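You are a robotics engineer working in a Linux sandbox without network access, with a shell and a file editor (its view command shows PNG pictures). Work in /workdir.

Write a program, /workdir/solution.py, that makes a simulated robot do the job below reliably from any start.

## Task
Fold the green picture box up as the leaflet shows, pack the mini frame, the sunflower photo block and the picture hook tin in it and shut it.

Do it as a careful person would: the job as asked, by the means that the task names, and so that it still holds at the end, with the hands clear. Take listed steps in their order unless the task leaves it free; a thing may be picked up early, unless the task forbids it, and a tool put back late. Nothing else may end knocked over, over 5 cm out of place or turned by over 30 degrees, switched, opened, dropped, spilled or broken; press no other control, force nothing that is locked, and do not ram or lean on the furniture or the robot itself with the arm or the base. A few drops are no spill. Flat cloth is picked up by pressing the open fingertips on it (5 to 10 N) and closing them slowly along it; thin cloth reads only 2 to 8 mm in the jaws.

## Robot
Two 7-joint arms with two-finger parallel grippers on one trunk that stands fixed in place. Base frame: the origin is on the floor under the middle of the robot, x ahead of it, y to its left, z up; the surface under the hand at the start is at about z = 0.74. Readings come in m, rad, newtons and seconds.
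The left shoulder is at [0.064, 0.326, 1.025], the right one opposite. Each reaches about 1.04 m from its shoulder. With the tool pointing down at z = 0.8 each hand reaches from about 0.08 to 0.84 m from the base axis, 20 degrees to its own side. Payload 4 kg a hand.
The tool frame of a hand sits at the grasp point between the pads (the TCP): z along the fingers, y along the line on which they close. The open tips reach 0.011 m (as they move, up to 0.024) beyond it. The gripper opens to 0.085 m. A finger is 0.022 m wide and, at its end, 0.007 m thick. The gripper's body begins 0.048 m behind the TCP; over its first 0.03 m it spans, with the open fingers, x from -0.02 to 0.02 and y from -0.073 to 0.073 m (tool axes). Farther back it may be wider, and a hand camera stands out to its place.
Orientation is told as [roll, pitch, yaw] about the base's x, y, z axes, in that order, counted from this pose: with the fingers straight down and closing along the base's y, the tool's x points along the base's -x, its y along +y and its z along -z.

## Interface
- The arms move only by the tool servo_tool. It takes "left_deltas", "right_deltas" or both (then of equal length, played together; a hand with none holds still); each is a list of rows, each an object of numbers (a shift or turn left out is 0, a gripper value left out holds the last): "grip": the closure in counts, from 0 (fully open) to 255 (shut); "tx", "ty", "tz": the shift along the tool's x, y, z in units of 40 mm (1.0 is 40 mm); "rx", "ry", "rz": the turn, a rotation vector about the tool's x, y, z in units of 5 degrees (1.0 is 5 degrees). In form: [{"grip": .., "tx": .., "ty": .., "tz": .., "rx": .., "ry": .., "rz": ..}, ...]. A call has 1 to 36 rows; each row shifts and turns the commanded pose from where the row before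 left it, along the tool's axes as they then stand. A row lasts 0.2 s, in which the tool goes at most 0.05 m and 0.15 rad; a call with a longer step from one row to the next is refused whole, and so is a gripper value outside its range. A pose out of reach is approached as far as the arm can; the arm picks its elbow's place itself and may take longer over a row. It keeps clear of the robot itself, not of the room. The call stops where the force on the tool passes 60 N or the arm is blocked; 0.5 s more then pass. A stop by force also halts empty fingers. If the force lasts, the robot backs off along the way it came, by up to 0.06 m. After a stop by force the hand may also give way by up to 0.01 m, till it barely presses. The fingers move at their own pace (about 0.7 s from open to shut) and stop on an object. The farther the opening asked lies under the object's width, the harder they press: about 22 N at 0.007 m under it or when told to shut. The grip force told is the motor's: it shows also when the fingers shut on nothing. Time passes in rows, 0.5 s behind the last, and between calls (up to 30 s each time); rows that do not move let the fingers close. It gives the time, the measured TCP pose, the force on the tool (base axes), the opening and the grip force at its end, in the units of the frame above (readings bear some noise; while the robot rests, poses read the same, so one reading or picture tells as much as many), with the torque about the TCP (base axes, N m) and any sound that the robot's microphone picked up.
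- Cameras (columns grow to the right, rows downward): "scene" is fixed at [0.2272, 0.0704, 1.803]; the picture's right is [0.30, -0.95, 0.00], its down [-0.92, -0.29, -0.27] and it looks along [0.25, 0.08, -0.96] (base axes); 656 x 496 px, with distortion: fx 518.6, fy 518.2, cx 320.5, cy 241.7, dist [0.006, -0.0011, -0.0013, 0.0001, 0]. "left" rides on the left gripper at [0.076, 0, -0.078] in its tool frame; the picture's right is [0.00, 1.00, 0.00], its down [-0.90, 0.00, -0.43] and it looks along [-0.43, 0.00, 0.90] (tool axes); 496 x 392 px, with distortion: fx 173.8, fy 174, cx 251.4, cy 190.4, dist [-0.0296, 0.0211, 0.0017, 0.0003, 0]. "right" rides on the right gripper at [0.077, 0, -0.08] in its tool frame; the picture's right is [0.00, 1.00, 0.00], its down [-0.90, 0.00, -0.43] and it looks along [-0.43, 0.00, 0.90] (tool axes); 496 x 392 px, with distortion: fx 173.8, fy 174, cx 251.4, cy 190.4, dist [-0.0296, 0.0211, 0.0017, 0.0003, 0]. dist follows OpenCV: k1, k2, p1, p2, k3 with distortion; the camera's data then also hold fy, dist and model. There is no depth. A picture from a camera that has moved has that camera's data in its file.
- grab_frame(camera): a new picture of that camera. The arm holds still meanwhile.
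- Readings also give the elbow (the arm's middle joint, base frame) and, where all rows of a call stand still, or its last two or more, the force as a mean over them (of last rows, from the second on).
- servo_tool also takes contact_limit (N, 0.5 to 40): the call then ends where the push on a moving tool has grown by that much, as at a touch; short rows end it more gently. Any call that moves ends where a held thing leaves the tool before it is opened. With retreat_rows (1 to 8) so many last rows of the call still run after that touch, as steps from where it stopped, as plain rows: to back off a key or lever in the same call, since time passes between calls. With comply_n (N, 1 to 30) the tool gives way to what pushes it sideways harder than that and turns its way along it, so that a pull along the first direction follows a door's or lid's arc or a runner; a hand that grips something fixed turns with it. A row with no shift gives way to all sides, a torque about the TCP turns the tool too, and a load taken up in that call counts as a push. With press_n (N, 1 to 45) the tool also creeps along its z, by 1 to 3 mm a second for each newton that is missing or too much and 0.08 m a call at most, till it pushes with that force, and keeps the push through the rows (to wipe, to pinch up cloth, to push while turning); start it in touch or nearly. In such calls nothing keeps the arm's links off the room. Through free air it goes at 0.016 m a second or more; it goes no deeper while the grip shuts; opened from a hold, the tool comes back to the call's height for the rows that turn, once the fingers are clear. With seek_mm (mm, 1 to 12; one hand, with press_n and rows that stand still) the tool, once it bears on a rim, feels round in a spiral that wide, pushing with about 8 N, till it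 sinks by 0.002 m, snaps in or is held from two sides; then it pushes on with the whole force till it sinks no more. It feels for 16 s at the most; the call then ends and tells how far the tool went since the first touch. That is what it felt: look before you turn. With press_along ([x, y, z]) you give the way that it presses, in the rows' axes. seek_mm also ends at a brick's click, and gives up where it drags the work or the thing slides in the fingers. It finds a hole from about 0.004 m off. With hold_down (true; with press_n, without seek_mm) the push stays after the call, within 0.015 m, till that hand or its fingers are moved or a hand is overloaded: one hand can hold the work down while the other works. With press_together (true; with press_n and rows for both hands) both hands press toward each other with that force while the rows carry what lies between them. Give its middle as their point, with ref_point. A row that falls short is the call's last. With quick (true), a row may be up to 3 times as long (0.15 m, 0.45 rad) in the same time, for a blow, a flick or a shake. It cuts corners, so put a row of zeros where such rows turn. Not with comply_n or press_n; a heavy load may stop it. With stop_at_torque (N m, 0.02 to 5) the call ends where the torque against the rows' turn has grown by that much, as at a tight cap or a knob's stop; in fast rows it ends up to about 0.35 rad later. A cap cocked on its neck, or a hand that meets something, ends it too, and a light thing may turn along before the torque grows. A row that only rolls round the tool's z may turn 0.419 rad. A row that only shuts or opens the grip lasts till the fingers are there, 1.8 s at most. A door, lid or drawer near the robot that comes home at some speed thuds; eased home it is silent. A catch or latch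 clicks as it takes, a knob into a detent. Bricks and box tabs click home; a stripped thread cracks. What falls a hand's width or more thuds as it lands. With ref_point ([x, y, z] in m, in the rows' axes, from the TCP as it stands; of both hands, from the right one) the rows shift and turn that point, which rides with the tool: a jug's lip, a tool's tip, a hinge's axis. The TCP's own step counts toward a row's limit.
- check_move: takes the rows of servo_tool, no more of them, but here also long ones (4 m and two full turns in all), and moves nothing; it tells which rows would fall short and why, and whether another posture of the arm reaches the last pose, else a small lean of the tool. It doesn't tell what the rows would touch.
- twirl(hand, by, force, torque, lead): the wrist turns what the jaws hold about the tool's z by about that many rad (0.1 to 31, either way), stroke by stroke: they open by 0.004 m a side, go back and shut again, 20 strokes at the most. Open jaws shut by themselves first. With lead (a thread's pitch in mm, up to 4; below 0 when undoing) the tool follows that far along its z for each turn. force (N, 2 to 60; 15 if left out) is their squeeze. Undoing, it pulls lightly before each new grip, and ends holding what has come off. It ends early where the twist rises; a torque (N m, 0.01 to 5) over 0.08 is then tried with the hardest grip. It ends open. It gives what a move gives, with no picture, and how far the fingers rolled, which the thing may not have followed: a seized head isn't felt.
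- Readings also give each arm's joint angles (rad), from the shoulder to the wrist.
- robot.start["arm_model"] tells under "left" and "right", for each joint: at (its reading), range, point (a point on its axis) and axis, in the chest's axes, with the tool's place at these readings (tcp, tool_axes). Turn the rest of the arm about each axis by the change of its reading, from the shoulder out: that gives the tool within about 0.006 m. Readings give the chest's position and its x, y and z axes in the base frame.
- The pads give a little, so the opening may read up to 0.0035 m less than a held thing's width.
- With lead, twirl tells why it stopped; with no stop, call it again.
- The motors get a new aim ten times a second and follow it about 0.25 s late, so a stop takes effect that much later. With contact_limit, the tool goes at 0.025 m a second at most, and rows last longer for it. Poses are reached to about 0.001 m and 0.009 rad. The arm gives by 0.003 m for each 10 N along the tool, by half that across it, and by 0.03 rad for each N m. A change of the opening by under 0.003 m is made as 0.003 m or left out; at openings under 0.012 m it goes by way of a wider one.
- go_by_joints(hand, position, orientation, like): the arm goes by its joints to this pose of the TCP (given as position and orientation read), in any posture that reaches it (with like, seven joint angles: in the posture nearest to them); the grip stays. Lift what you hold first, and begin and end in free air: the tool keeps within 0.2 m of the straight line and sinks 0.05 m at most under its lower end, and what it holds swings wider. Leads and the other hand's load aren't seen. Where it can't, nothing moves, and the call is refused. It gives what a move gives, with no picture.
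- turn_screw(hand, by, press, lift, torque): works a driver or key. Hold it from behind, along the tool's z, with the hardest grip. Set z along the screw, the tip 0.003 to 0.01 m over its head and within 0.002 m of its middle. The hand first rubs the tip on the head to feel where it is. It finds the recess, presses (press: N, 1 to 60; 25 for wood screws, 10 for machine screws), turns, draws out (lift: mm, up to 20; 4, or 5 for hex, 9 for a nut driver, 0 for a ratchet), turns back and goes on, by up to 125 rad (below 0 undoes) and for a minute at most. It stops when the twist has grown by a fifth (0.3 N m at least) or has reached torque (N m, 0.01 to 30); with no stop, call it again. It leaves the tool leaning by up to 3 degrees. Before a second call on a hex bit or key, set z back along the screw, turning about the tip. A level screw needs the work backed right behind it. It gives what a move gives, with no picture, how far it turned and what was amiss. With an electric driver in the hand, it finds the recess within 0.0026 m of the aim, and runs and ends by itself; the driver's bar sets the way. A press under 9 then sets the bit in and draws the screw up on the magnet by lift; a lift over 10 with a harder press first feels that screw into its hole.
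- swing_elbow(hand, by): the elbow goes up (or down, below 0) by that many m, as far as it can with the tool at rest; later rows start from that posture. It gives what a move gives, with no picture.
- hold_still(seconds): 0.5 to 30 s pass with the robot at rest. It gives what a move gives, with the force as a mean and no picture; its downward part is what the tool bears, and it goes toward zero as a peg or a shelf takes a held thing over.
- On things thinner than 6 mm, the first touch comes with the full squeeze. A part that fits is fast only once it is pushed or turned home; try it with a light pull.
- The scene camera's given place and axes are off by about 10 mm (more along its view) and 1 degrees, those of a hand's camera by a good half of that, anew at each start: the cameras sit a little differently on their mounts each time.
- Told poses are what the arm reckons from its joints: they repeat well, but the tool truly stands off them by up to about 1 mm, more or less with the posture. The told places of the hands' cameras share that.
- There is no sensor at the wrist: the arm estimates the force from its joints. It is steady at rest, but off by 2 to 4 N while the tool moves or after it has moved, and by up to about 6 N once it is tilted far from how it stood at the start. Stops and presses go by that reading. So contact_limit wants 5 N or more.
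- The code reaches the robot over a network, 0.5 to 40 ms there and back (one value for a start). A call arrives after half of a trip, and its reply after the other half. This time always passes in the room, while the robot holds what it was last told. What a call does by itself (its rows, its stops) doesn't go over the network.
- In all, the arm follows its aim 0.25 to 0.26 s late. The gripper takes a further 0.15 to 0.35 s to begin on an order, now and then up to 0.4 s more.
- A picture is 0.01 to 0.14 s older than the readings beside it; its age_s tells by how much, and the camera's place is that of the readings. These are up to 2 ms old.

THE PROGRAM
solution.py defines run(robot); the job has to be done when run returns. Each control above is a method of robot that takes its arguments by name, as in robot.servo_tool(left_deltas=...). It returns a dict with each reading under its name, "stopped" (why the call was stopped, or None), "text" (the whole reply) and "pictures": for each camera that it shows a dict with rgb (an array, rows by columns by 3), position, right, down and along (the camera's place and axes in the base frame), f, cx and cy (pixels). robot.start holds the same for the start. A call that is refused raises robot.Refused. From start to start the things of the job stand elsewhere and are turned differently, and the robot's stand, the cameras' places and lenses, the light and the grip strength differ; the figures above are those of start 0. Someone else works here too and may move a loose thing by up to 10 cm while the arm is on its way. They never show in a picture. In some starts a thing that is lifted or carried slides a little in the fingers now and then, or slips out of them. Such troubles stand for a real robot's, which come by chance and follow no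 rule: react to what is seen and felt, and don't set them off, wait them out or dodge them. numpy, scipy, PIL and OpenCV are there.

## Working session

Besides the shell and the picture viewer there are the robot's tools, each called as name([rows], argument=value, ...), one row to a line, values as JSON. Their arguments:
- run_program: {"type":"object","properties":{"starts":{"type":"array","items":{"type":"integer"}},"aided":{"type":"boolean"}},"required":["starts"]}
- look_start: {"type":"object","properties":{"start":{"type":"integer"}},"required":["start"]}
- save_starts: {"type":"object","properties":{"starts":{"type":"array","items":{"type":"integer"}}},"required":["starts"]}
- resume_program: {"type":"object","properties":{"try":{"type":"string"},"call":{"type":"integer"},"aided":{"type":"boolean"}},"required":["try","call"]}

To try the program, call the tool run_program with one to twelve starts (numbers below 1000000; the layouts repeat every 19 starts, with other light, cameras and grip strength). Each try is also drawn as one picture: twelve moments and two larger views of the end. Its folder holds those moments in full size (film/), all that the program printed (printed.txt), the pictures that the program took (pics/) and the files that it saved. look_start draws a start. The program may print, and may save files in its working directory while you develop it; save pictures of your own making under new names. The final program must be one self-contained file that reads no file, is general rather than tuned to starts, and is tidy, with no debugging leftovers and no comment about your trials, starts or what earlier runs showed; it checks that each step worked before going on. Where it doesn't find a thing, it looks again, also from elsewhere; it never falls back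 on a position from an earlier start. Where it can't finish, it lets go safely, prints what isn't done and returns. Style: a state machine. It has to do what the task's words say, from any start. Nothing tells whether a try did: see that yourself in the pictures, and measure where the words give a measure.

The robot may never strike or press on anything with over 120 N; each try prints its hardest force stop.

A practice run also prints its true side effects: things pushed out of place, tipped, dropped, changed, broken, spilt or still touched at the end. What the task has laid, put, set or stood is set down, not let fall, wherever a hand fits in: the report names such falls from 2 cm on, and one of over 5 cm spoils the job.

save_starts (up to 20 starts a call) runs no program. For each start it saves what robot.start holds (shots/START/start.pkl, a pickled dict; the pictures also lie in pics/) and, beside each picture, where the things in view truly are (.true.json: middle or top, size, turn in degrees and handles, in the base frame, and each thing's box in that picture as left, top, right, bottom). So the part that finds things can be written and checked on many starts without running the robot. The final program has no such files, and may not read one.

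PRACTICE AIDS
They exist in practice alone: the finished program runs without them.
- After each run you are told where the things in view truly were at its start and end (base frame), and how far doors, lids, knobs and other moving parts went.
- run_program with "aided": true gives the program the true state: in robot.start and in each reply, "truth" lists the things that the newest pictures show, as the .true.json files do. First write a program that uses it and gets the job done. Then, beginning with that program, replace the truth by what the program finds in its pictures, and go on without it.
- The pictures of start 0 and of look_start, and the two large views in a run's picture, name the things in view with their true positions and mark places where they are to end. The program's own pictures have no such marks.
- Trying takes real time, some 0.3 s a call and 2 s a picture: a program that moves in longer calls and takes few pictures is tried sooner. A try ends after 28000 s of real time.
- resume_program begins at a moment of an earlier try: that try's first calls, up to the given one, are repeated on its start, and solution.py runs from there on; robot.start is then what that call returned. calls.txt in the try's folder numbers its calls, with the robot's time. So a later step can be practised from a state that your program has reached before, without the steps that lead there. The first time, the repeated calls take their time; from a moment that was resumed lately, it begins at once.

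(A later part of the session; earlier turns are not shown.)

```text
truly, at the end (base frame, m): green picture box middle [0.501, 0.092, 0.741], turned -19.0 degrees; green picture box wall top middle [0.469, -0.001, 0.795], turned to 87.9 degrees (shut 90.0, open 0.0); green picture box lid middle [0.503, 0.097, 0.792], turned to 92.3 degrees (shut 90.0, open 0.0); green picture box front wall middle [0.468, -0.004, 0.768], turned to 89.5 degrees (shut 90.0, open 0.0); green picture box inner wall middle [0.47, 0.002, 0.769], turned to 91.5 degrees (shut 90.0, open 0.0); green picture box lid flap middle [0.471, 0.006, 0.767], turned to 87.5 degrees (shut 90.0, open 0.0); green picture box back wall middle [0.534, 0.188, 0.768], turned to 89.4 degrees (shut 90.0, open 0.0); green picture box right front ear middle [0.533, -0.023, 0.768], turned to 89.6 degrees (shut 90.0, open 0.0); green picture box left lid wing middle [0.416, 0.124, 0.771], turned to 94.8 degrees (shut 90.0, open 0.0); green picture box right lid wing middle [0.587, 0.065, 0.771], turned to 95.0 degrees (shut 90.0, open 0.0); green picture box left side middle [0.409, 0.123, 0.768], turned to 89.5 degrees (shut 90.0, open 0.0); green picture box right side middle [0.593, 0.061, 0.768], turned to 89.4 degrees (shut 90.0, open 0.0); green picture box leaflet middle [0.871, 0.233, 0.873], turned -96.0 degrees
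truly, parts that move: green picture box back wall turns from 90 (shut) to 0 (open) degrees: -0 at the start, -0.9 to 90.1 on the way, 89.4 at the end; green picture box left side turns from 90 (shut) to 0 (open) degrees: 0 at the start, 0 to 144.6 on the way, 89.5 at the end; green picture box right side turns from 90 (shut) to 0 (open) degrees: 0 at the start, 0 to 145.4 on the way, 89.4 at the end; green picture box left back ear turns from 90 (shut) to 0 (open) degrees: 0 at the start, -23.2 to 160 on the way, 90 at the end; green picture box right back ear turns from 90 (shut) to 0 (open) degrees: 0 at the start, -25.3 to 153 on the way, 89.6 at the end; green picture box left front ear turns from 90 (shut) to 0 (open) degrees: -0 at the start, -23.2 to 146.6 on the way, 89.6 at the end; green picture box front wall turns from 90 (shut) to 0 (open) degrees: -0 at the start, -0 to 92.5 on the way, 89.5 at the end; green picture box lid turns from 90 (shut) to 0 (open) degrees: -0 at the start, -0.2 to 92.3 on the way, 92.3 at the end
Could not lay them in the box: the sunflower photo block is not in the jaws
The box is folded, packed and shut.
final

start 57: the program ran to its end; ended at 783 s after 346 calls; force stops 0; side effects: none; picture: runs/070_start57/film.png
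truly, at the start (base frame, m): green picture box middle [0.552, 0.218, 0.741], turned -10.0 degrees; mini frame middle [0.479, -0.131, 0.748], turned -62.0 degrees; green picture box inside top [0.553, 0.22, 0.743], turned -10.0 degrees; sunflower photo block middle [0.664, -0.159, 0.748], turned -14.0 degrees; picture hook tin middle [0.409, -0.04, 0.748], turned -66.0 degrees; green picture box left side middle [0.431, 0.24, 0.741], turned to 0.0 degrees (shut 90.0, open 0.0); green picture box left back ear middle [0.454, 0.366, 0.741], turned to 0.0 degrees (shut 90.0, open 0.0); green picture box back wall middle [0.575, 0.344, 0.741], turned to -0.0 degrees (shut 90.0, open 0.0); green picture box left front ear middle [0.408, 0.115, 0.741], turned to -0.0 degrees (shut 90.0, open 0.0); green picture box front wall middle [0.529, 0.092, 0.741], turned to -0.0 degrees (shut 90.0, open 0.0); green picture box inner wall middle [0.518, 0.033, 0.741], turned to 0.0 degrees (shut 90.0, open 0.0); green picture box wall top middle [0.524, 0.062, 0.741], turned to -0.0 degrees (shut 90.0, open 0.0); green picture box right side middle [0.673, 0.196, 0.741], turned to 0.0 degrees (shut 90.0, open 0.0); mantel clock middle [0.7, -0.345, 0.809], turned -90.0 degrees; green picture box right back ear middle [0.696, 0.321, 0.741], turned to 0.0 degrees (shut 90.0, open 0.0); green picture box right front ear middle [0.65, 0.07, 0.741], turned to -0.0 degrees (shut 90.0, open 0.0)
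truly, at the end (base frame, m): green picture box wall top middle [0.503, 0.049, 0.795], turned to 86.6 degrees (shut 90.0, open 0.0); green picture box lid middle [0.532, 0.149, 0.793], turned to 91.3 degrees (shut 90.0, open 0.0); green picture box front wall middle [0.502, 0.046, 0.768], turned to 89.5 degrees (shut 90.0, open 0.0); green picture box inner wall middle [0.504, 0.052, 0.769], turned to 92.6 degrees (shut 90.0, open 0.0); green picture box lid flap middle [0.505, 0.056, 0.77], turned to 88.8 degrees (shut 90.0, open 0.0); green picture box back wall middle [0.559, 0.241, 0.768], turned to 89.4 degrees (shut 90.0, open 0.0); green picture box right lid wing middle [0.619, 0.12, 0.772], turned to 92.0 degrees (shut 90.0, open 0.0); green picture box left lid wing middle [0.443, 0.171, 0.772], turned to 92.0 degrees (shut 90.0, open 0.0); green picture box right side middle [0.624, 0.117, 0.768], turned to 89.3 degrees (shut 90.0, open 0.0); green picture box left side middle [0.438, 0.17, 0.768], turned to 89.3 degrees (shut 90.0, open 0.0); green picture box leaflet middle [0.857, 0.22, 0.873], turned -99.0 degrees; mantel clock middle [0.7, -0.345, 0.809], turned -90.0 degrees
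truly, parts that move: green picture box left side turns from 90 (shut) to 0 (open) degrees: 0 at the start, 0 to 145.4 on the way, 89.3 at the end; green picture box left back ear turns from 90 (shut) to 0 (open) degrees: 0 at the start, -25.5 to 156.6 on the way, 90 at the end; green picture box back wall turns from 90 (shut) to 0 (open) degrees: -0 at the start, -0.3 to 90.4 on the way, 89.4 at the end; green picture box left front ear turns from 90 (shut) to 0 (open) degrees: -0 at the start, -25.5 to 146.8 on the way, 89.6 at the end; green picture box front wall turns from 90 (shut) to 0 (open) degrees: -0 at the start, -0 to 93.3 on the way, 89.5 at the end; green picture box inner wall turns from 90 (shut) to 0 (open) degrees: 0 at the start, 0 to 121.2 on the way, 92.6 at the end; green picture box wall top turns from 90 (shut) to 0 (open) degrees: -0 at the start, -0 to 92.1 on the way, 86.6 at the end; green picture box right side turns from 90 (shut) to 0 (open) degrees: 0 at the start, 0 to 144.8 on the way, 89.3 at the end
Could not pick them up: the sunflower photo block is no longer there
The box is folded, packed and shut.
final

start 59: the program ran to its end; ended at 783 s after 332 calls; force stops 0; side effects: none; picture: runs/070_start59/film.png
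truly, at the start (base frame, m): green picture box middle [0.461, 0.18, 0.741], turned 14.0 degrees; mini frame middle [0.658, -0.119, 0.748], turned 79.0 degrees; green picture box inside top [0.461, 0.182, 0.743], turned 14.0 degrees; sunflower photo block middle [0.352, -0.155, 0.748], turned -65.0 degrees; picture hook tin middle [0.366, -0.056, 0.748], turned -59.0 degrees; green picture box back wall middle [0.43, 0.304, 0.741], turned to -0.0 degrees (shut 90.0, open 0.0); green picture box right side middle [0.581, 0.21, 0.741], turned to 0.0 degrees (shut 90.0, open 0.0); green picture box right back ear middle [0.55, 0.333, 0.741], turned to 0.0 degrees (shut 90.0, open 0.0); green picture box left side middle [0.342, 0.15, 0.741], turned to 0.0 degrees (shut 90.0, open 0.0); green picture box left back ear middle [0.311, 0.274, 0.741], turned to 0.0 degrees (shut 90.0, open 0.0); green picture box front wall middle [0.493, 0.055, 0.741], turned to -0.0 degrees (shut 90.0, open 0.0); green picture box lid middle [0.4, 0.424, 0.741], turned to 0.0 degrees (shut 90.0, open 0.0); green picture box right front ear middle [0.612, 0.086, 0.741], turned to -0.0 degrees (shut 90.0, open 0.0); green picture box right lid wing middle [0.509, 0.455, 0.741], turned to 0.0 degrees (shut 90.0, open 0.0); green picture box wall top middle [0.5, 0.026, 0.741], turned to -0.0 degrees (shut 90.0, open 0.0); mantel clock middle [0.65, -0.395, 0.809], turned -90.0 degrees
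truly, at the end (base frame, m): green picture box middle [0.496, 0.089, 0.741], turned -15.0 degrees; green picture box wall top middle [0.471, -0.007, 0.795], turned to 90.2 degrees (shut 90.0, open 0.0); green picture box lid middle [0.498, 0.095, 0.793], turned to 93.3 degrees (shut 90.0, open 0.0); green picture box front wall middle [0.47, -0.01, 0.768], turned to 89.5 degrees (shut 90.0, open 0.0); green picture box inner wall middle [0.472, -0.003, 0.768], turned to 89.1 degrees (shut 90.0, open 0.0); green picture box lid flap middle [0.473, 0.001, 0.769], turned to 86.5 degrees (shut 90.0, open 0.0); green picture box back wall middle [0.522, 0.188, 0.768], turned to 87.7 degrees (shut 90.0, open 0.0); green picture box right front ear middle [0.537, -0.024, 0.768], turned to 89.6 degrees (shut 90.0, open 0.0); green picture box right lid wing middle [0.586, 0.069, 0.772], turned to 91.2 degrees (shut 90.0, open 0.0); green picture box left lid wing middle [0.409, 0.115, 0.772], turned to 92.4 degrees (shut 90.0, open 0.0); green picture box right side middle [0.59, 0.064, 0.768], turned to 89.4 degrees (shut 90.0, open 0.0); green picture box left side middle [0.403, 0.113, 0.768], turned to 89.5 degrees (shut 90.0, open 0.0); mantel clock middle [0.65, -0.395, 0.809], turned -90.0 degrees; green picture box leaflet middle [0.903, 0.058, 0.873], turned -85.0 degrees; winding key middle [0.7, -0.395, 0.818], turned to 0.0 degrees (shut 0.0, open 360.0)
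truly, parts that move: green picture box back wall turns from 90 (shut) to 0 (open) degrees: -0 at the start, -1 to 88.4 on the way, 87.7 at the end; green picture box right side turns from 90 (shut) to 0 (open) degrees: 0 at the start, 0 to 140.5 on the way, 89.4 at the end; green picture box right back ear turns from 90 (shut) to 0 (open) degrees: 0 at the start, -12.1 to 155.5 on the way, 89.5 at the end; green picture box left side turns from 90 (shut) to 0 (open) degrees: 0 at the start, 0 to 146.8 on the way, 89.5 at the end; green picture box left back ear turns from 90 (shut) to 0 (open) degrees: 0 at the start, -27.9 to 152.4 on the way, 89.5 at the end; green picture box front wall turns from 90 (shut) to 0 (open) degrees: -0 at the start, -0 to 93.7 on the way, 89.5 at the end; green picture box lid turns from 90 (shut) to 0 (open) degrees: 0 at the start, -0.2 to 93.3 on the way, 93.3 at the end; green picture box right front ear turns from 90 (shut) to 0 (open) degrees: -0 at the start, -12.1 to 144.3 on the way, 89.6 at the end
The box is folded, packed and shut.
final

start 61: the program ran to its end; ended at 775 s after 334 calls; force stops 0; side effects: none; picture: runs/070_start61/film.png
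truly, at the start (base frame, m): green picture box middle [0.597, 0.294, 0.741], turned -8.0 degrees; mini frame middle [0.484, -0.004, 0.748], turned 146.0 degrees; green picture box inside top [0.597, 0.295, 0.743], turned -8.0 degrees; sunflower photo block middle [0.636, -0.077, 0.748], turned -18.0 degrees; picture hook tin middle [0.804, -0.032, 0.748], turned 157.0 degrees; green picture box back wall middle [0.614, 0.421, 0.741], turned to -0.0 degrees (shut 90.0, open 0.0); green picture box left back ear middle [0.492, 0.436, 0.741], turned to 0.0 degrees (shut 90.0, open 0.0); green picture box lid middle [0.63, 0.543, 0.741], turned to 0.0 degrees (shut 90.0, open 0.0); green picture box left side middle [0.475, 0.31, 0.741], turned to 0.0 degrees (shut 90.0, open 0.0); green picture box left lid wing middle [0.518, 0.561, 0.741], turned to 0.0 degrees (shut 90.0, open 0.0); green picture box right back ear middle [0.736, 0.404, 0.741], turned to 0.0 degrees (shut 90.0, open 0.0); green picture box right lid wing middle [0.742, 0.532, 0.741], turned to 0.0 degrees (shut 90.0, open 0.0); green picture box right side middle [0.719, 0.278, 0.741], turned to 0.0 degrees (shut 90.0, open 0.0); green picture box lid flap middle [0.645, 0.66, 0.741], turned to 0.0 degrees (shut 90.0, open 0.0); green picture box front wall middle [0.58, 0.167, 0.741], turned to -0.0 degrees (shut 90.0, open 0.0); green picture box left front ear middle [0.458, 0.183, 0.741], turned to -0.0 degrees (shut 90.0, open 0.0)
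truly, at the end (base frame, m): green picture box wall top middle [0.474, 0.101, 0.795], turned to 89.1 degrees (shut 90.0, open 0.0); green picture box lid middle [0.501, 0.201, 0.794], turned to 90.7 degrees (shut 90.0, open 0.0); green picture box front wall middle [0.473, 0.097, 0.768], turned to 89.5 degrees (shut 90.0, open 0.0); green picture box lid flap middle [0.476, 0.108, 0.771], turned to 89.5 degrees (shut 90.0, open 0.0); green picture box inner wall middle [0.475, 0.104, 0.769], turned to 90.2 degrees (shut 90.0, open 0.0); green picture box back wall middle [0.527, 0.294, 0.768], turned to 89.8 degrees (shut 90.0, open 0.0); green picture box right front ear middle [0.539, 0.083, 0.768], turned to 89.6 degrees (shut 90.0, open 0.0); green picture box right lid wing middle [0.587, 0.174, 0.773], turned to 95.8 degrees (shut 90.0, open 0.0); green picture box left lid wing middle [0.413, 0.221, 0.773], turned to 93.5 degrees (shut 90.0, open 0.0); green picture box right side middle [0.593, 0.17, 0.768], turned to 89.3 degrees (shut 90.0, open 0.0); green picture box left side middle [0.407, 0.221, 0.768], turned to 89.3 degrees (shut 90.0, open 0.0); green picture box leaflet middle [0.896, 0.293, 0.873], turned -96.0 degrees; mantel clock middle [0.7, -0.295, 0.809], turned -90.0 degrees
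truly, parts that move: green picture box back wall turns from 90 (shut) to 0 (open) degrees: -0 at the start, -0.2 to 90.5 on the way, 89.8 at the end; green picture box left back ear turns from 90 (shut) to 0 (open) degrees: 0 at the start, -27.7 to 158.2 on the way, 89.6 at the end; green picture box lid turns from 90 (shut) to 0 (open) degrees: 0 at the start, -0.3 to 90.7 on the way, 90.7 at the end; green picture box left side turns from 90 (shut) to 0 (open) degrees: 0 at the start, 0 to 146.2 on the way, 89.3 at the end; green picture box left lid wing turns from 90 (shut) to 0 (open) degrees: 0 at the start, -0.6 to 158.3 on the way, 93.5 at the end; green picture box right back ear turns from 90 (shut) to 0 (open) degrees: 0 at the start, -24.3 to 153.1 on the way, 89.6 at the end; green picture box right lid wing turns from 90 (shut) to 0 (open) degrees: 0 at the start, 0 to 163 on the way, 95.8 at the end; green picture box right side turns from 90 (shut) to 0 (open) degrees: 0 at the start, 0 to 145.1 on the way, 89.3 at the end
The box is folded, packed and shut.
final

start 64: the program ran to its end; ended at 804 s after 338 calls; force stops 0; side effects: none; picture: runs/070_start64/film.png
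truly, at the start (base frame, m): green picture box middle [0.503, 0.269, 0.741], turned 13.0 degrees; mini frame middle [0.482, -0.156, 0.748], turned 107.0 degrees; green picture box inside top [0.503, 0.271, 0.743], turned 13.0 degrees; sunflower photo block middle [0.694, -0.084, 0.748], turned 87.0 degrees; picture hook tin middle [0.554, -0.049, 0.748], turned 126.0 degrees; green picture box back wall middle [0.474, 0.394, 0.741], turned to -0.0 degrees (shut 90.0, open 0.0); green picture box right back ear middle [0.594, 0.421, 0.741], turned to 0.0 degrees (shut 90.0, open 0.0); green picture box right side middle [0.623, 0.297, 0.741], turned to 0.0 degrees (shut 90.0, open 0.0); green picture box left back ear middle [0.354, 0.365, 0.741], turned to 0.0 degrees (shut 90.0, open 0.0); green picture box lid middle [0.446, 0.514, 0.741], turned to -0.0 degrees (shut 90.0, open 0.0); green picture box left side middle [0.383, 0.241, 0.741], turned to 0.0 degrees (shut 90.0, open 0.0); green picture box right lid wing middle [0.555, 0.543, 0.741], turned to 0.0 degrees (shut 90.0, open 0.0); green picture box left lid wing middle [0.335, 0.492, 0.741], turned to 0.0 degrees (shut 90.0, open 0.0); mantel clock middle [0.7, -0.345, 0.809], turned -90.0 degrees; green picture box front wall middle [0.532, 0.144, 0.741], turned to -0.0 degrees (shut 90.0, open 0.0); green picture box right front ear middle [0.652, 0.173, 0.741], turned to -0.0 degrees (shut 90.0, open 0.0)
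truly, at the end (base frame, m): green picture box middle [0.516, 0.155, 0.741], turned -19.0 degrees; green picture box wall top middle [0.485, 0.061, 0.795], turned to 88.5 degrees (shut 90.0, open 0.0); green picture box lid middle [0.518, 0.161, 0.792], turned to 93.3 degrees (shut 90.0, open 0.0); green picture box front wall middle [0.484, 0.058, 0.768], turned to 89.5 degrees (shut 90.0, open 0.0); green picture box inner wall middle [0.486, 0.065, 0.769], turned to 90.7 degrees (shut 90.0, open 0.0); green picture box lid flap middle [0.488, 0.069, 0.768], turned to 86.5 degrees (shut 90.0, open 0.0); green picture box back wall middle [0.549, 0.252, 0.768], turned to 87.9 degrees (shut 90.0, open 0.0); green picture box right lid wing middle [0.603, 0.129, 0.771], turned to 93.6 degrees (shut 90.0, open 0.0); green picture box left lid wing middle [0.431, 0.187, 0.771], turned to 93.2 degrees (shut 90.0, open 0.0); green picture box left side middle [0.425, 0.185, 0.768], turned to 89.5 degrees (shut 90.0, open 0.0); green picture box right side middle [0.608, 0.124, 0.768], turned to 89.5 degrees (shut 90.0, open 0.0); green picture box leaflet middle [0.889, 0.274, 0.873], turned -76.0 degrees
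truly, parts that move: green picture box back wall turns from 90 (shut) to 0 (open) degrees: -0 at the start, -1 to 88.1 on the way, 87.9 at the end; green picture box right back ear turns from 90 (shut) to 0 (open) degrees: 0 at the start, -19.8 to 152 on the way, 89.5 at the end; green picture box right side turns from 90 (shut) to 0 (open) degrees: 0 at the start, 0 to 143.4 on the way, 89.5 at the end; green picture box left back ear turns from 90 (shut) to 0 (open) degrees: 0 at the start, -27.5 to 156.7 on the way, 89.5 at the end; green picture box lid turns from 90 (shut) to 0 (open) degrees: -0 at the start, -0.2 to 93.3 on the way, 93.3 at the end; green picture box left side turns from 90 (shut) to 0 (open) degrees: 0 at the start, 0 to 146.1 on the way, 89.5 at the end; green picture box right lid wing turns from 90 (shut) to 0 (open) degrees: 0 at the start, 0 to 159.5 on the way, 93.6 at the end; green picture box left lid wing turns from 90 (shut) to 0 (open) degrees: 0 at the start, -0.8 to 158.4 on the way, 93.2 at the end
The box is folded, packed and shut.
final

start 67: the program ran to its end; ended at 760 s after 330 calls; force stops 0; side effects: none; picture: runs/070_start67/film.png
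truly, at the start (base frame, m): green picture box middle [0.545, 0.139, 0.741], turned 11.0 degrees; mini frame middle [0.379, -0.264, 0.748], turned 94.0 degrees; green picture box inside top [0.545, 0.14, 0.743], turned 11.0 degrees; sunflower photo block middle [0.523, -0.262, 0.748], turned 89.0 degrees; picture hook tin middle [0.624, -0.259, 0.748], turned 84.0 degrees; green picture box left side middle [0.424, 0.115, 0.741], turned to 0.0 degrees (shut 90.0, open 0.0); green picture box left front ear middle [0.449, -0.01, 0.741], turned to -0.0 degrees (shut 90.0, open 0.0); mantel clock middle [0.65, -0.445, 0.809], turned -90.0 degrees; green picture box front wall middle [0.57, 0.013, 0.741], turned to -0.0 degrees (shut 90.0, open 0.0); winding key middle [0.7, -0.445, 0.818], turned to 0.0 degrees (shut 0.0, open 360.0); green picture box wall top middle [0.575, -0.016, 0.741], turned to -0.0 degrees (shut 90.0, open 0.0); green picture box inner wall middle [0.581, -0.045, 0.741], turned to 0.0 degrees (shut 90.0, open 0.0); green picture box left back ear middle [0.4, 0.24, 0.741], turned to 0.0 degrees (shut 90.0, open 0.0); green picture box back wall middle [0.52, 0.265, 0.741], turned to -0.0 degrees (shut 90.0, open 0.0); small spray bottle trigger middle [0.83, -0.441, 0.92], turned to -0.0 degrees (shut 0.0, open 20.0); green picture box right side middle [0.666, 0.162, 0.741], turned to 0.0 degrees (shut 90.0, open 0.0)
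truly, at the end (base frame, m): green picture box wall top middle [0.459, -0.04, 0.795], turned to 88.1 degrees (shut 90.0, open 0.0); green picture box lid middle [0.491, 0.06, 0.792], turned to 94.0 degrees (shut 90.0, open 0.0); green picture box front wall middle [0.458, -0.043, 0.768], turned to 89.5 degrees (shut 90.0, open 0.0); green picture box inner wall middle [0.461, -0.037, 0.769], turned to 91.2 degrees (shut 90.0, open 0.0); green picture box lid flap middle [0.462, -0.032, 0.767], turned to 85.8 degrees (shut 90.0, open 0.0); green picture box back wall middle [0.52, 0.152, 0.768], turned to 87.7 degrees (shut 90.0, open 0.0); green picture box right front ear middle [0.524, -0.06, 0.768], turned to 89.6 degrees (shut 90.0, open 0.0); green picture box left lid wing middle [0.403, 0.085, 0.77], turned to 90.4 degrees (shut 90.0, open 0.0); green picture box right lid wing middle [0.578, 0.03, 0.77], turned to 89.5 degrees (shut 90.0, open 0.0); green picture box left side middle [0.397, 0.083, 0.768], turned to 89.6 degrees (shut 90.0, open 0.0); green picture box right side middle [0.581, 0.024, 0.768], turned to 89.6 degrees (shut 90.0, open 0.0); green picture box leaflet middle [0.85, 0.147, 0.873], turned -85.0 degrees; mantel clock middle [0.65, -0.445, 0.809], turned -90.0 degrees
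truly, parts that move: green picture box left side turns from 90 (shut) to 0 (open) degrees: 0 at the start, 0 to 145 on the way, 89.6 at the end; green picture box left front ear turns from 90 (shut) to 0 (open) degrees: -0 at the start, -24.2 to 148.3 on the way, 89.6 at the end; green picture box front wall turns from 90 (shut) to 0 (open) degrees: -0 at the start, -0 to 92.9 on the way, 89.5 at the end; winding key turns from 0 (shut) to 360 (open) degrees: 0 at the start, 0 to 0 on the way, 0 at the end; green picture box wall top turns from 90 (shut) to 0 (open) degrees: -0 at the start, -0 to 93.8 on the way, 88.1 at the end; green picture box inner wall turns from 90 (shut) to 0 (open) degrees: 0 at the start, 0 to 121.9 on the way, 91.2 at the end; green picture box left back ear turns from 90 (shut) to 0 (open) degrees: 0 at the start, -24.1 to 157.4 on the way, 89.5 at the end; green picture box back wall turns from 90 (shut) to 0 (open) degrees: -0 at the start, -1.1 to 87.9 on the way, 87.7 at the end
The box is folded, packed and shut.
final

start 75: the program ran to its end; ended at 786 s after 333 calls; force stops 0; side effects: none; picture: runs/070_start75/film.png
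truly, at the start (base frame, m): green picture box middle [0.528, 0.163, 0.741], turned 6.0 degrees; mini frame middle [0.666, -0.154, 0.748], turned 20.0 degrees; green picture box inside top [0.528, 0.165, 0.743], turned 6.0 degrees; sunflower photo block middle [0.5, -0.125, 0.748], turned 136.0 degrees; picture hook tin middle [0.443, -0.233, 0.748], turned -172.0 degrees; green picture box back wall middle [0.514, 0.291, 0.741], turned to -0.0 degrees (shut 90.0, open 0.0); green picture box left back ear middle [0.392, 0.277, 0.741], turned to 0.0 degrees (shut 90.0, open 0.0); green picture box left side middle [0.405, 0.15, 0.741], turned to 0.0 degrees (shut 90.0, open 0.0); green picture box right back ear middle [0.636, 0.303, 0.741], turned to 0.0 degrees (shut 90.0, open 0.0); green picture box inner wall middle [0.548, -0.023, 0.741], turned to 0.0 degrees (shut 90.0, open 0.0); green picture box right side middle [0.65, 0.177, 0.741], turned to 0.0 degrees (shut 90.0, open 0.0); mantel clock middle [0.7, -0.395, 0.809], turned -90.0 degrees; green picture box lid middle [0.5, 0.413, 0.741], turned to 0.0 degrees (shut 90.0, open 0.0); green picture box front wall middle [0.542, 0.036, 0.741], turned to -0.0 degrees (shut 90.0, open 0.0); green picture box wall top middle [0.545, 0.006, 0.741], turned to -0.0 degrees (shut 90.0, open 0.0); green picture box left lid wing middle [0.388, 0.404, 0.741], turned to 0.0 degrees (shut 90.0, open 0.0)
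truly, at the end (base frame, m): green picture box wall top middle [0.475, 0.009, 0.795], turned to 87.8 degrees (shut 90.0, open 0.0); green picture box lid middle [0.512, 0.106, 0.792], turned to 92.6 degrees (shut 90.0, open 0.0); green picture box front wall middle [0.474, 0.006, 0.768], turned to 89.5 degrees (shut 90.0, open 0.0); green picture box inner wall middle [0.476, 0.012, 0.769], turned to 91.7 degrees (shut 90.0, open 0.0); green picture box back wall middle [0.547, 0.196, 0.768], turned to 89.0 degrees (shut 90.0, open 0.0); green picture box lid flap middle [0.477, 0.016, 0.767], turned to 87.1 degrees (shut 90.0, open 0.0); green picture box right front ear middle [0.538, -0.015, 0.768], turned to 89.6 degrees (shut 90.0, open 0.0); green picture box right lid wing middle [0.596, 0.071, 0.771], turned to 91.8 degrees (shut 90.0, open 0.0); green picture box left lid wing middle [0.427, 0.136, 0.771], turned to 93.9 degrees (shut 90.0, open 0.0); green picture box right side middle [0.6, 0.066, 0.768], turned to 89.4 degrees (shut 90.0, open 0.0); green picture box left side middle [0.42, 0.135, 0.768], turned to 89.4 degrees (shut 90.0, open 0.0); green picture box leaflet middle [0.918, 0.045, 0.873], turned -107.0 degrees
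truly, parts that move: green picture box back wall turns from 90 (shut) to 0 (open) degrees: -0 at the start, -1.7 to 89.5 on the way, 89 at the end; green picture box left back ear turns from 90 (shut) to 0 (open) degrees: 0 at the start, -25.9 to 155.2 on the way, 89.5 at the end; green picture box left side turns from 90 (shut) to 0 (open) degrees: 0 at the start, 0 to 145.6 on the way, 89.4 at the end; green picture box right back ear turns from 90 (shut) to 0 (open) degrees: 0 at the start, -19.8 to 152.2 on the way, 89.5 at the end; green picture box inner wall turns from 90 (shut) to 0 (open) degrees: 0 at the start, 0 to 123.3 on the way, 91.7 at the end; green picture box right side turns from 90 (shut) to 0 (open) degrees: 0 at the start, 0 to 143.4 on the way, 89.4 at the end; green picture box lid turns from 90 (shut) to 0 (open) degrees: 0 at the start, -0.6 to 92.6 on the way, 92.6 at the end; green picture box front wall turns from 90 (shut) to 0 (open) degrees: -0 at the start, -0 to 93.1 on the way, 89.5 at the end
The box is folded, packed and shut.
final

start 74: the program ran to its end; ended at 763 s after 331 calls; force stops 0; side effects: none; picture: runs/070_start74/film.png
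truly, at the start (base frame, m): green picture box middle [0.591, 0.112, 0.741], turned -12.0 degrees; mini frame middle [0.476, -0.184, 0.748], turned -27.0 degrees; green picture box inside top [0.592, 0.114, 0.743], turned -12.0 degrees; sunflower photo block middle [0.765, -0.069, 0.748], turned -85.0 degrees; picture hook tin middle [0.647, -0.189, 0.748], turned -167.0 degrees; green picture box left side middle [0.471, 0.137, 0.741], turned to 0.0 degrees (shut 90.0, open 0.0); green picture box left back ear middle [0.496, 0.262, 0.741], turned to 0.0 degrees (shut 90.0, open 0.0); mantel clock middle [0.7, -0.395, 0.809], turned -90.0 degrees; green picture box left front ear middle [0.445, 0.012, 0.741], turned to -0.0 degrees (shut 90.0, open 0.0); green picture box inner wall middle [0.554, -0.072, 0.741], turned to 0.0 degrees (shut 90.0, open 0.0); green picture box wall top middle [0.56, -0.043, 0.741], turned to -0.0 degrees (shut 90.0, open 0.0); winding key middle [0.75, -0.395, 0.818], turned to 0.0 degrees (shut 0.0, open 360.0); green picture box back wall middle [0.617, 0.238, 0.741], turned to -0.0 degrees (shut 90.0, open 0.0); green picture box front wall middle [0.566, -0.014, 0.741], turned to -0.0 degrees (shut 90.0, open 0.0); green picture box left lid wing middle [0.532, 0.384, 0.741], turned to 0.0 degrees (shut 90.0, open 0.0); green picture box right front ear middle [0.686, -0.037, 0.741], turned to -0.0 degrees (shut 90.0, open 0.0)
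truly, at the end (base frame, m): green picture box wall top middle [0.486, -0.001, 0.795], turned to 88.0 degrees (shut 90.0, open 0.0); green picture box lid middle [0.514, 0.099, 0.792], turned to 92.6 degrees (shut 90.0, open 0.0); green picture box front wall middle [0.485, -0.004, 0.768], turned to 89.5 degrees (shut 90.0, open 0.0); green picture box inner wall middle [0.487, 0.003, 0.769], turned to 91.2 degrees (shut 90.0, open 0.0); green picture box back wall middle [0.54, 0.192, 0.768], turned to 89.0 degrees (shut 90.0, open 0.0); green picture box right lid wing middle [0.601, 0.072, 0.771], turned to 91.3 degrees (shut 90.0, open 0.0); green picture box left lid wing middle [0.424, 0.121, 0.771], turned to 89.0 degrees (shut 90.0, open 0.0); green picture box right side middle [0.606, 0.068, 0.768], turned to 89.4 degrees (shut 90.0, open 0.0); green picture box left side middle [0.419, 0.12, 0.768], turned to 89.5 degrees (shut 90.0, open 0.0); mantel clock middle [0.7, -0.395, 0.809], turned -90.0 degrees; green picture box leaflet middle [0.945, 0.109, 0.873], turned -90.0 degrees
truly, parts that move: green picture box left side turns from 90 (shut) to 0 (open) degrees: 0 at the start, 0 to 145.3 on the way, 89.5 at the end; green picture box left back ear turns from 90 (shut) to 0 (open) degrees: 0 at the start, -25 to 154.6 on the way, 89.5 at the end; green picture box left front ear turns from 90 (shut) to 0 (open) degrees: -0 at the start, -25 to 146.3 on the way, 89.6 at the end; green picture box inner wall turns from 90 (shut) to 0 (open) degrees: 0 at the start, 0 to 120.4 on the way, 91.2 at the end; green picture box wall top turns from 90 (shut) to 0 (open) degrees: -0 at the start, -0 to 93.9 on the way, 88 at the end; winding key turns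 from 0 (shut) to 360 (open) degrees: 0 at the start, 0 to 0 on the way, 0 at the end; green picture box back wall turns from 90 (shut) to 0 (open) degrees: -0 at the start, -0.3 to 89.8 on the way, 89 at the end; green picture box front wall turns from 90 (shut) to 0 (open) degrees: -0 at the start, -0 to 93.5 on the way, 89.5 at the end
The box is folded, packed and shut.
final

start 63: the program ran to its end; ended at 778 s after 337 calls; force stops 0; side effects: none; picture: runs/070_start63/film.png
truly, at the start (base frame, m): green picture box middle [0.626, 0.141, 0.741], turned 10.0 degrees; mini frame middle [0.525, -0.208, 0.748], turned -82.0 degrees; green picture box inside top [0.626, 0.142, 0.743], turned 10.0 degrees; sunflower photo block middle [0.731, -0.229, 0.748], turned -123.0 degrees; picture hook tin middle [0.502, -0.111, 0.748], turned -25.0 degrees; green picture box left back ear middle [0.483, 0.245, 0.741], turned to 0.0 degrees (shut 90.0, open 0.0); green picture box left side middle [0.505, 0.119, 0.741], turned to 0.0 degrees (shut 90.0, open 0.0); green picture box back wall middle [0.603, 0.267, 0.741], turned to -0.0 degrees (shut 90.0, open 0.0); green picture box left front ear middle [0.527, -0.006, 0.741], turned to -0.0 degrees (shut 90.0, open 0.0); green picture box left lid wing middle [0.47, 0.372, 0.741], turned to 0.0 degrees (shut 90.0, open 0.0); green picture box inner wall middle [0.659, -0.044, 0.741], turned to 0.0 degrees (shut 90.0, open 0.0); green picture box lid middle [0.582, 0.388, 0.741], turned to 0.0 degrees (shut 90.0, open 0.0); green picture box wall top middle [0.654, -0.015, 0.741], turned to -0.0 degrees (shut 90.0, open 0.0); green picture box front wall middle [0.649, 0.014, 0.741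], turned to -0.0 degrees (shut 90.0, open 0.0); green picture box right back ear middle [0.725, 0.288, 0.741], turned to 0.0 degrees (shut 90.0, open 0.0); green picture box right side middle [0.747, 0.162, 0.741], turned to 0.0 degrees (shut 90.0, open 0.0)
truly, at the end (base frame, m): green picture box wall top middle [0.523, -0.061, 0.795], turned to 87.5 degrees (shut 90.0, open 0.0); green picture box lid middle [0.542, 0.041, 0.792], turned to 91.9 degrees (shut 90.0, open 0.0); green picture box front wall middle [0.522, -0.064, 0.768], turned to 89.5 degrees (shut 90.0, open 0.0); green picture box inner wall middle [0.523, -0.057, 0.769], turned to 91.9 degrees (shut 90.0, open 0.0); green picture box lid flap middle [0.524, -0.053, 0.768], turned to 88.0 degrees (shut 90.0, open 0.0); green picture box back wall middle [0.56, 0.136, 0.768], turned to 89.5 degrees (shut 90.0, open 0.0); green picture box left lid wing middle [0.451, 0.056, 0.771], turned to 90.7 degrees (shut 90.0, open 0.0); green picture box right lid wing middle [0.631, 0.021, 0.771], turned to 92.4 degrees (shut 90.0, open 0.0); green picture box left side middle [0.446, 0.054, 0.768], turned to 89.4 degrees (shut 90.0, open 0.0); green picture box right side middle [0.636, 0.018, 0.768], turned to 89.4 degrees (shut 90.0, open 0.0); green picture box leaflet middle [0.948, 0.169, 0.873], turned -97.0 degrees; mantel clock middle [0.75, -0.445, 0.809], turned -90.0 degrees
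truly, parts that move: green picture box left back ear turns from 90 (shut) to 0 (open) degrees: 0 at the start, -24.3 to 158.2 on the way, 89.6 at the end; green picture box left side turns from 90 (shut) to 0 (open) degrees: 0 at the start, 0 to 145 on the way, 89.4 at the end; green picture box back wall turns from 90 (shut) to 0 (open) degrees: -0 at the start, -0.7 to 90.4 on the way, 89.5 at the end; green picture box left front ear turns from 90 (shut) to 0 (open) degrees: -0 at the start, -24.4 to 147.7 on the way, 89.6 at the end; green picture box left lid wing turns from 90 (shut) to 0 (open) degrees: 0 at the start, -0.7 to 153.6 on the way, 90.7 at the end; green picture box inner wall turns from 90 (shut) to 0 (open) degrees: 0 at the start, 0 to 123.4 on the way, 91.9 at the end; green picture box lid turns from 90 (shut) to 0 (open) degrees: 0 at the start, -0.2 to 91.9 on the way, 91.9 at the end; green picture box wall top turns from 90 (shut) to 0 (open) degrees: -0 at the start, -0 to 92.8 on the way, 87.5 at the end
The box is folded, packed and shut.
final

start 60: the program ran to its end; ended at 771 s after 336 calls; force stops 0; side effects: none; picture: runs/070_start60/film.png
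truly, at the start (base frame, m): green picture box middle [0.533, 0.106, 0.741], turned 3.0 degrees; mini frame middle [0.491, -0.18, 0.748], turned -103.0 degrees; green picture box inside top [0.533, 0.108, 0.743], turned 3.0 degrees; sunflower photo block middle [0.765, -0.099, 0.748], turned -86.0 degrees; picture hook tin middle [0.789, -0.248, 0.748], turned -133.0 degrees; green picture box back wall middle [0.527, 0.234, 0.741], turned to -0.0 degrees (shut 90.0, open 0.0); green picture box left back ear middle [0.404, 0.227, 0.741], turned to 0.0 degrees (shut 90.0, open 0.0); green picture box left side middle [0.41, 0.1, 0.741], turned to 0.0 degrees (shut 90.0, open 0.0); green picture box right back ear middle [0.65, 0.239, 0.741], turned to 0.0 degrees (shut 90.0, open 0.0); green picture box right side middle [0.656, 0.112, 0.741], turned to 0.0 degrees (shut 90.0, open 0.0); green picture box lid middle [0.521, 0.357, 0.741], turned to 0.0 degrees (shut 90.0, open 0.0); green picture box front wall middle [0.54, -0.022, 0.741], turned to -0.0 degrees (shut 90.0, open 0.0); green picture box left lid wing middle [0.408, 0.355, 0.741], turned to 0.0 degrees (shut 90.0, open 0.0); green picture box left front ear middle [0.417, -0.027, 0.741], turned to -0.0 degrees (shut 90.0, open 0.0); green picture box right lid wing middle [0.634, 0.366, 0.741], turned to 0.0 degrees (shut 90.0, open 0.0); green picture box inner wall middle [0.542, -0.081, 0.741], turned to 0.0 degrees (shut 90.0, open 0.0)
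truly, at the end (base frame, m): green picture box wall top middle [0.526, -0.077, 0.794], turned to 90.6 degrees (shut 90.0, open 0.0); green picture box lid middle [0.529, 0.029, 0.791], turned to 93.9 degrees (shut 90.0, open 0.0); green picture box front wall middle [0.526, -0.08, 0.768], turned to 89.5 degrees (shut 90.0, open 0.0); green picture box inner wall middle [0.526, -0.073, 0.768], turned to 88.6 degrees (shut 90.0, open 0.0); green picture box lid flap middle [0.526, -0.068, 0.766], turned to 85.9 degrees (shut 90.0, open 0.0); green picture box back wall middle [0.533, 0.124, 0.768], turned to 87.9 degrees (shut 90.0, open 0.0); green picture box right front ear middle [0.593, -0.079, 0.768], turned to 89.6 degrees (shut 90.0, open 0.0); green picture box right lid wing middle [0.619, 0.023, 0.77], turned to 95.6 degrees (shut 90.0, open 0.0); green picture box left lid wing middle [0.438, 0.029, 0.77], turned to 92.6 degrees (shut 90.0, open 0.0); green picture box right side middle [0.626, 0.019, 0.768], turned to 89.6 degrees (shut 90.0, open 0.0); green picture box left side middle [0.433, 0.025, 0.768], turned to 89.6 degrees (shut 90.0, open 0.0); mantel clock middle [0.75, -0.445, 0.809], turned -90.0 degrees; green picture box leaflet middle [0.913, 0.206, 0.873], turned -79.0 degrees; winding key middle [0.8, -0.445, 0.818], turned to 0.0 degrees (shut 0.0, open 360.0)
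truly, parts that move: green picture box back wall turns from 90 (shut) to 0 (open) degrees: -0 at the start, -0.3 to 88.2 on the way, 87.9 at the end; green picture box left back ear turns from 90 (shut) to 0 (open) degrees: 0 at the start, -25.7 to 156.2 on the way, 89.5 at the end; green picture box left side turns from 90 (shut) to 0 (open) degrees: 0 at the start, 0 to 145.5 on the way, 89.6 at the end; green picture box right back ear turns from 90 (shut) to 0 (open) degrees: 0 at the start, -22.5 to 151.8 on the way, 89.5 at the end; green picture box right side turns from 90 (shut) to 0 (open) degrees: 0 at the start, 0 to 144.4 on the way, 89.6 at the end; green picture box lid turns from 90 (shut) to 0 (open) degrees: 0 at the start, -0.2 to 93.9 on the way, 93.9 at the end; green picture box front wall turns from 90 (shut) to 0 (open) degrees: -0 at the start, -0 to 93.8 on the way, 89.5 at the end; green picture box left lid wing turns from 90 (shut) to 0 (open) degrees: 0 at the start, -0.8 to 157.5 on the way, 92.6 at the end
The box is folded, packed and shut.
final
```

```bash
cd /workdir; grep -c leant runs/070*/trace.txt; cut -c1-190 runs/070_start46/trace.txt | awk '/== BACK_EARS/{p=1} p' | head -150
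```

```text
runs/070_start2010/trace.txt:0
runs/070_start43/trace.txt:0
runs/070_start46/trace.txt:0
runs/070_start57/trace.txt:0
runs/070_start59/trace.txt:0
runs/070_start60/trace.txt:0
runs/070_start61/trace.txt:0
runs/070_start63/trace.txt:0
runs/070_start64/trace.txt:0
runs/070_start67/trace.txt:0
runs/070_start74/trace.txt:0
runs/070_start75/trace.txt:0
== BACK_EARS try 0 after call 71
72 185s fold_ear:1005  |l 134.1,121.2,25.1 F-2,1,-2 g0.0
73 188s fold_ear:1006  |l 67.0,62.9,24.5 F-1,-0,1 g0.0
74 197s fold_ear:1007 
75 199s fold_ear:1008  |l 60.3,127.3,83.8 F-2,1,1 g0.0
76 203s stand_by:959  |l -1.7,140.3,129.5 F-0,0,-1 g85.2
79 LOC 0.5158,0.2670,-10.1 Fs=80 FB=86
80 210s fold_ear:1005  |l -137.7,121.2,26.1 F-1,-0,-1 g0.0
81 213s fold_ear:1006  |l -71.5,62.5,26.0 F-2,1,1 g0.0
82 222s fold_ear:1007 
83 224s fold_ear:1008  |l -63.8,127.2,84.7 F-1,-0,0 g0.0
84 228s stand_by:959  |l -1.3,139.6,129.5 F-1,0,1 g84.8
87 LOC 0.5192,0.2618,-12.4 Ns=70 NB=94
== FRONT_EARS try 0 after call 87
88 232s release:953  |r -18.6,-13.8,7.8 F-1,-1,-1 g85.2
   >> stopped in row 7 (right hand): the held thing left the tool; the commanded pose is now the measured one  [0.461, 1.169, -0.73, 1.283, 0.768, 0.468, 0.091]
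89 233s release:953  |r -18.4,-3.8,24.7 F0,-1,0 g85.2
90 234s release:953  |r -17.8,-4.3,114.4 F0,-2,-0 g85.2
91 238s stand_by:959  |r -0.2,-188.8,130.6 F-1,-2,-1 g85.2
92 239s hold_from_behind:1598  |l -10.9,144.0,129.2 F-1,-0,0 g84.8
   >> left hand out of reach, approached as far as the arm can: row 1 [-0.281, 0.599, -0.195, 1.611, 0.138, 0.949, 0.215] 
93 244s hold:946  |l -0.1,40.1,17.5 F-1,-0,0 g84.8
94 246s hold:947  |l -1.3,40.2,7.4 F-5,2,-11 g85.6
95 247s hold:947  |l -1.3,40.2,7.3 F-4,2,-14 g85.6
96 248s hold:947  |l -3.0,39.9,6.6 F-6,0,-37 g86.4
99 LOC 0.5236,0.2781,-14.2
100 251s release:953  |l -3.9,23.0,7.0 F-2,1,-14 g86.4
101 252s release:953  |l -5.6,23.1,69.8 F-1,1,1 g84.8
   >> stopped in row 4 (left hand): the held thing left the tool; the commanded pose is now the measured one [-0.707, 0.981, -0.82, 1.576, 0.195, 0.976, 1.765] 
102 253s release:953  |l -4.9,23.3,97.0 F-0,-0,1 g84.8
103 255s hold:946  |l 0.4,39.3,17.2 F-2,1,1 g84.8
104 257s hold:947  |l 0.0,39.4,7.4 F-5,0,-11 g85.6
105 257s hold:947  |l -0.1,39.5,7.3 F-5,3,-14 g85.6
106 258s hold:947  |l -1.3,39.1,6.8 F-6,6,-35 g86.0
109 LOC 0.5235,0.2781,-14.2
110 264s fold_ear:1005  |r 134.7,-119.4,26.7 F-1,-1,-1 g0.0
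111 268s fold_ear:1006  |r 63.0,-66.4,27.0 F0,1,-1 g0.0
112 277s fold_ear:1007 
113 280s fold_ear:1008  |r 61.9,-126.2,85.3 F-0,-2,-0 g0.0
114 283s stand_by:959  |r 0.1,-188.8,130.5 F-1,-1,-1 g84.8
117 LOC 0.5240,0.2785,-14.1 Fs=84 FF=78
118 289s fold_ear:1005  |r -136.5,-120.8,27.4 F0,-1,-1 g0.0
119 292s fold_ear:1006  |r -64.5,-66.6,26.4 F-0,-1,0 g0.0
120 301s fold_ear:1007 
121 303s fold_ear:1008  |r -63.0,-127.3,85.9 F-1,-1,0 g0.0
122 306s stand_by:959  |r -0.3,-189.6,130.5 F-0,-3,0 g85.2
125 LOC 0.5238,0.2790,-14.2 Ns=72 NF=88
== FRONT_WALL try 0 after call 125
126 311s fold_front:1015  |r -0.6,-178.6,15.4 F-2,-1,0 g85.2
127 314s catch_edge:964  |r -2.2,-164.7,4.2 F-2,3,-4 g85.2
128 316s fold_front:1017  |r -0.6,-179.1,9.2 F-1,-1,-0 g85.2
129 318s catch_edge:964  |r -1.9,-165.5,4.4 F-2,2,-3 g85.2
130 322s fold_front:1020  |r -3.7,-61.4,109.9 F-1,0,-1 g85.2
131 324s fold_front:1023  |r -0.8,-160.3,131.0 F0,-1,1 g85.2
134 LOC 0.5254,0.2844,-14.2 fw=0
!! the front wall stands at 0 degrees only
135 327s let_go:1458  |r -1.0,-165.9,131.1 F0,-1,1 g85.2
136 328s let_go:1459  |r -1.5,-165.7,241.1 F0,-2,0 g85.2
137 330s release:953  |l -1.5,34.6,7.1 F1,0,-10 g86.0
138 331s release:953  |l -3.2,34.9,71.0 F-1,0,1 g84.8
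   >> stopped in row 4 (left hand): the held thing left the tool; the commanded pose is now the measured one [-0.717, 1.007, -0.824, 1.508, 0.209, 1.045, 1.81] 
139 332s release:953  |l -1.3,34.5,97.4 F-2,1,1 g84.8
== FRONT_WALL try 1 after call 139
140 334s stand_by:959  |r 0.5,-190.7,130.1 F-2,-2,0 g85.2
141 337s hold_from_behind:1598  |l -1.4,34.2,97.3 F-1,0,1 g84.8
   >> left hand out of reach, approached as far as the arm can: row 1 [-0.271, 0.785, 0.01, 1.508, -0.497, 1.185, 2.367] 
142 339s hold:946  |l -0.0,40.8,16.8 F-2,-1,2 g84.8
143 341s hold:947  |l -0.8,40.9,7.4 F-4,1,-14 g85.6
144 341s hold:947  |l -1.3,40.8,7.2 F-2,-1,-16 g86.0
145 342s hold:947  |l -3.5,40.4,6.3 F-3,-0,-34 g86.8
148 LOC 0.5259,0.2858,-14.1 fw=2 wt=98 iw=92
149 347s fold_front:1015  |r -0.4,-181.2,14.1 F-1,1,-2 g85.2
150 349s catch_edge:964  |r -1.0,-168.1,3.9 F-2,4,-6 g85.6
151 353s fold_front:1017  |r -0.3,-180.9,7.6 F-1,0,-1 g85.2
152 354s catch_edge:964  |r -1.4,-166.9,4.0 F-2,3,-6 g85.6
153 358s fold_front:1020  |r -2.2,-63.1,110.0 F-1,-0,-1 g85.2
154 360s fold_front:1023  |r -0.0,-162.8,130.0 F-1,-0,-0 g85.2
157 LOC 0.5201,0.2661,-12.4 fw=12
!! the front wall stands at 12 degrees only
158 362s let_go:1458  |r -3.7,-141.8,129.7 F-1,-0,0 g85.2
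159 364s let_go:1459  |r -3.2,-141.6,240.1 F0,-0,1 g85.2
160 366s release:953  |l -0.0,59.6,7.0 F2,-1,-10 g86.0
161 367s release:953  |l 1.3,59.8,71.7 F-1,1,0 g84.8
   >> stopped in row 4 (left hand): the held thing left the tool; the commanded pose is now the measured one [-0.284, 0.826, 0.003, 1.522, -0.501, 1.129, 2.409] 
162 368s release:953  |l -0.8,60.0,97.6 F-1,-0,-0 g84.8
== FRONT_WALL try 2 after call 162
163 370s stand_by:959  |r -0.1,-189.1,129.4 F-0,-1,-1 g85.2
164 371s hold_from_behind:1598  |l -0.5,59.6,96.9 F-1,0,-1 g84.8
   >> left hand out of reach, approached as far as the arm can: row 1 [-0.288, 0.784, 0.003, 1.511, -0.489, 1.178, 2.381] 
165 373s hold:946  |l -0.3,40.3,17.0 F-2,-1,1 g84.8
166 375s hold:947  |l -1.2,40.0,7.3 F-4,1,-11 g86.0
167 376s hold:947  |l -1.4,40.0,7.1 F-3,-0,-15 g86.0
168 377s hold:947  |l -3.7,39.7,6.2 F-3,-0,-31 g86.8
171 LOC 0.5167,0.2490,-14.1 fw=8 wt=96 iw=92
172 382s release:953  |l -4.8,57.2,6.8 F-0,1,-10 g86.4
173 383s release:953  |l -6.2,56.6,68.3 F-2,1,1 g84.8
   >> stopped in row 4 (left hand): the held thing left the tool; the commanded pose is now the measured one [-0.264, 0.803, -0.009, 1.592, -0.52, 1.066, 2.372] 
174 383s release:953  |l -4.3,57.3,97.4 F-1,0,0 g84.8
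175 386s hold:946  |l -0.5,39.9,16.6 F0,1,1 g84.8
176 387s hold:947  |l -1.1,40.6,7.5 F-4,1,-15 g85.6
177 388s hold:947  |l -1.2,40.5,7.4 F-2,2,-16 g85.6
178 389s hold:947  |l -1.8,40.6,6.9 F-4,4,-34 g86.0
181 LOC 0.5100,0.2214,-14.0 fw=0 wt=50 iw=110
182 394s release:953  |l -1.6,69.1,7.3 F0,1,-10 g86.0
183 395s release:953  |l -2.3,69.5,92.7 F-1,0,0 g84.8
184 398s hold:946  |l 0.2,40.5,17.2 F-3,-1,1 g84.8
185 399s hold:947  |l -0.6,40.2,7.5 F-4,2,-14 g85.6
186 400s hold:947  |l -1.3,40.3,7.4 F-4,0,-17 g86.0
187 401s hold:947  |l -3.8,39.7,6.4 F-4,-1,-31 g86.8
190 LOC 0.5209,0.2664,-14.1 fw=0 wt=76 iw=110
!! the box does not stay in its place
191 405s let_go:1458  |r 4.1,-190.6,130.1 F-1,-0,-0 g85.2
192 407s let_go:1459  |r 4.8,-190.4,239.3 F-0,0,-0 g85.2
193 409s release:953  |l -1.5,-6.1,7.1 F-1,0,-8 g86.0
194 410s release:953  |l -2.2,-6.1,71.8 F-1,-1,0 g84.8
   >> stopped in row 4 (left hand): the held thing left the tool; the commanded pose is now the measured one [-0.211, 0.778, -0.059, 1.639, -0.518, 1.014, 2.323] 
195 411s release:953  |l -1.6,-6.3,97.1 F-1,1,1 g84.8
== FRONT_WALL try 3 after call 195
196 413s stand_by:959  |r 0.2,-190.2,131.1 F-1,-1,0 g85.2
197 414s hold_from_behind:1598  |l -1.5,-6.2,97.1 F-1,1,1 g84.8
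   >> left hand out of reach, approached as far as the arm can: row 1 [-0.213, 0.74, -0.061, 1.616, -0.501, 1.073, 2.295] 
198 416s hold:946  |l -0.0,40.1,17.3 F-2,1,-1 g84.8
199 418s hold:947  |l -1.6,40.3,7.3 F-3,1,-12 g86.0
200 419s hold:947  |l -1.9,40.2,7.1 F-3,1,-16 g86.0
201 420s hold:947  |l -3.5,40.0,6.4 F-5,3,-30 g86.8
204 LOC 0.5153,0.2459,-14.3 fw=6 wt=74 iw=110
205 425s release:953  |l -2.3,61.5,7.1 F-0,2,-7 g86.0
206 426s release:953  |l -2.6,61.7,72.1 F-0,0,-0 g84.8
   >> stopped in row 4 (left hand): the held thing left the tool; the commanded pose is now the measured one [-0.288, 0.808, -0.052, 1.564, -0.476, 1.08, 2.354] 
207 427s release:953  |l -2.7,61.8,97.0 F-1,0,1 g84.8
208 429s hold:946  |l 0.9,40.3,17.1 F0,1,0 g84.8
209 430s hold:947  |l -0.4,40.3,7.5 F-5,2,-12 g85.6
210 431s hold:947  |l -0.5,40.2,7.3 F-3,1,-14 g86.0
211 432s hold:947  |l -1.1,40.2,6.8 F-4,3,-33 g86.4
214 LOC 0.5207,0.2653,-14.0 fw=2 wt=74 iw=110
215 437s release:953  |l -1.2,20.4,7.2 F0,1,-10 g86.0
216 438s release:953  |l -1.4,19.9,92.2 F-1,0,-0 g84.8
217 440s hold:946  |l -0.6,41.4,17.0 F-0,0,-0 g84.8
218 442s hold:947  |l -0.9,41.1,7.5 F-4,2,-12 g85.6
219 443s hold:947  |l -1.2,41.0,7.4 F-3,1,-14 g85.6
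220 444s hold:947  |l -2.6,40.8,6.4 F-4,-1,-31 g86.4
223 LOC 0.5101,0.2249,-13.9 fw=0 wt=48 iw=110
!! the box does not stay in its place
224 448s let_go:1458  |r -0.3,-147.6,131.3 F-1,-0,0 g85.2
225 450s let_go:1459  |r 0.2,-147.1,240.7 F-1,0,-0 g85.2
226 452s release:953  |l -1.2,82.3,7.3 F0,0,-8 g86.0
227 453s release:953  |l -2.2,82.5,71.3 F-1,0,-0 g84.8
   >> stopped in row 4 (left hand): the held thing left the tool; the commanded pose is now the measured one [-0.295, 0.81, -0.07, 1.562, -0.463, 1.075, 2.337] 
228 454s release:953  |l -0.9,82.5,97.2 F-2,0,1 g84.8
== FRONT_WALL try 4 after call 228
```

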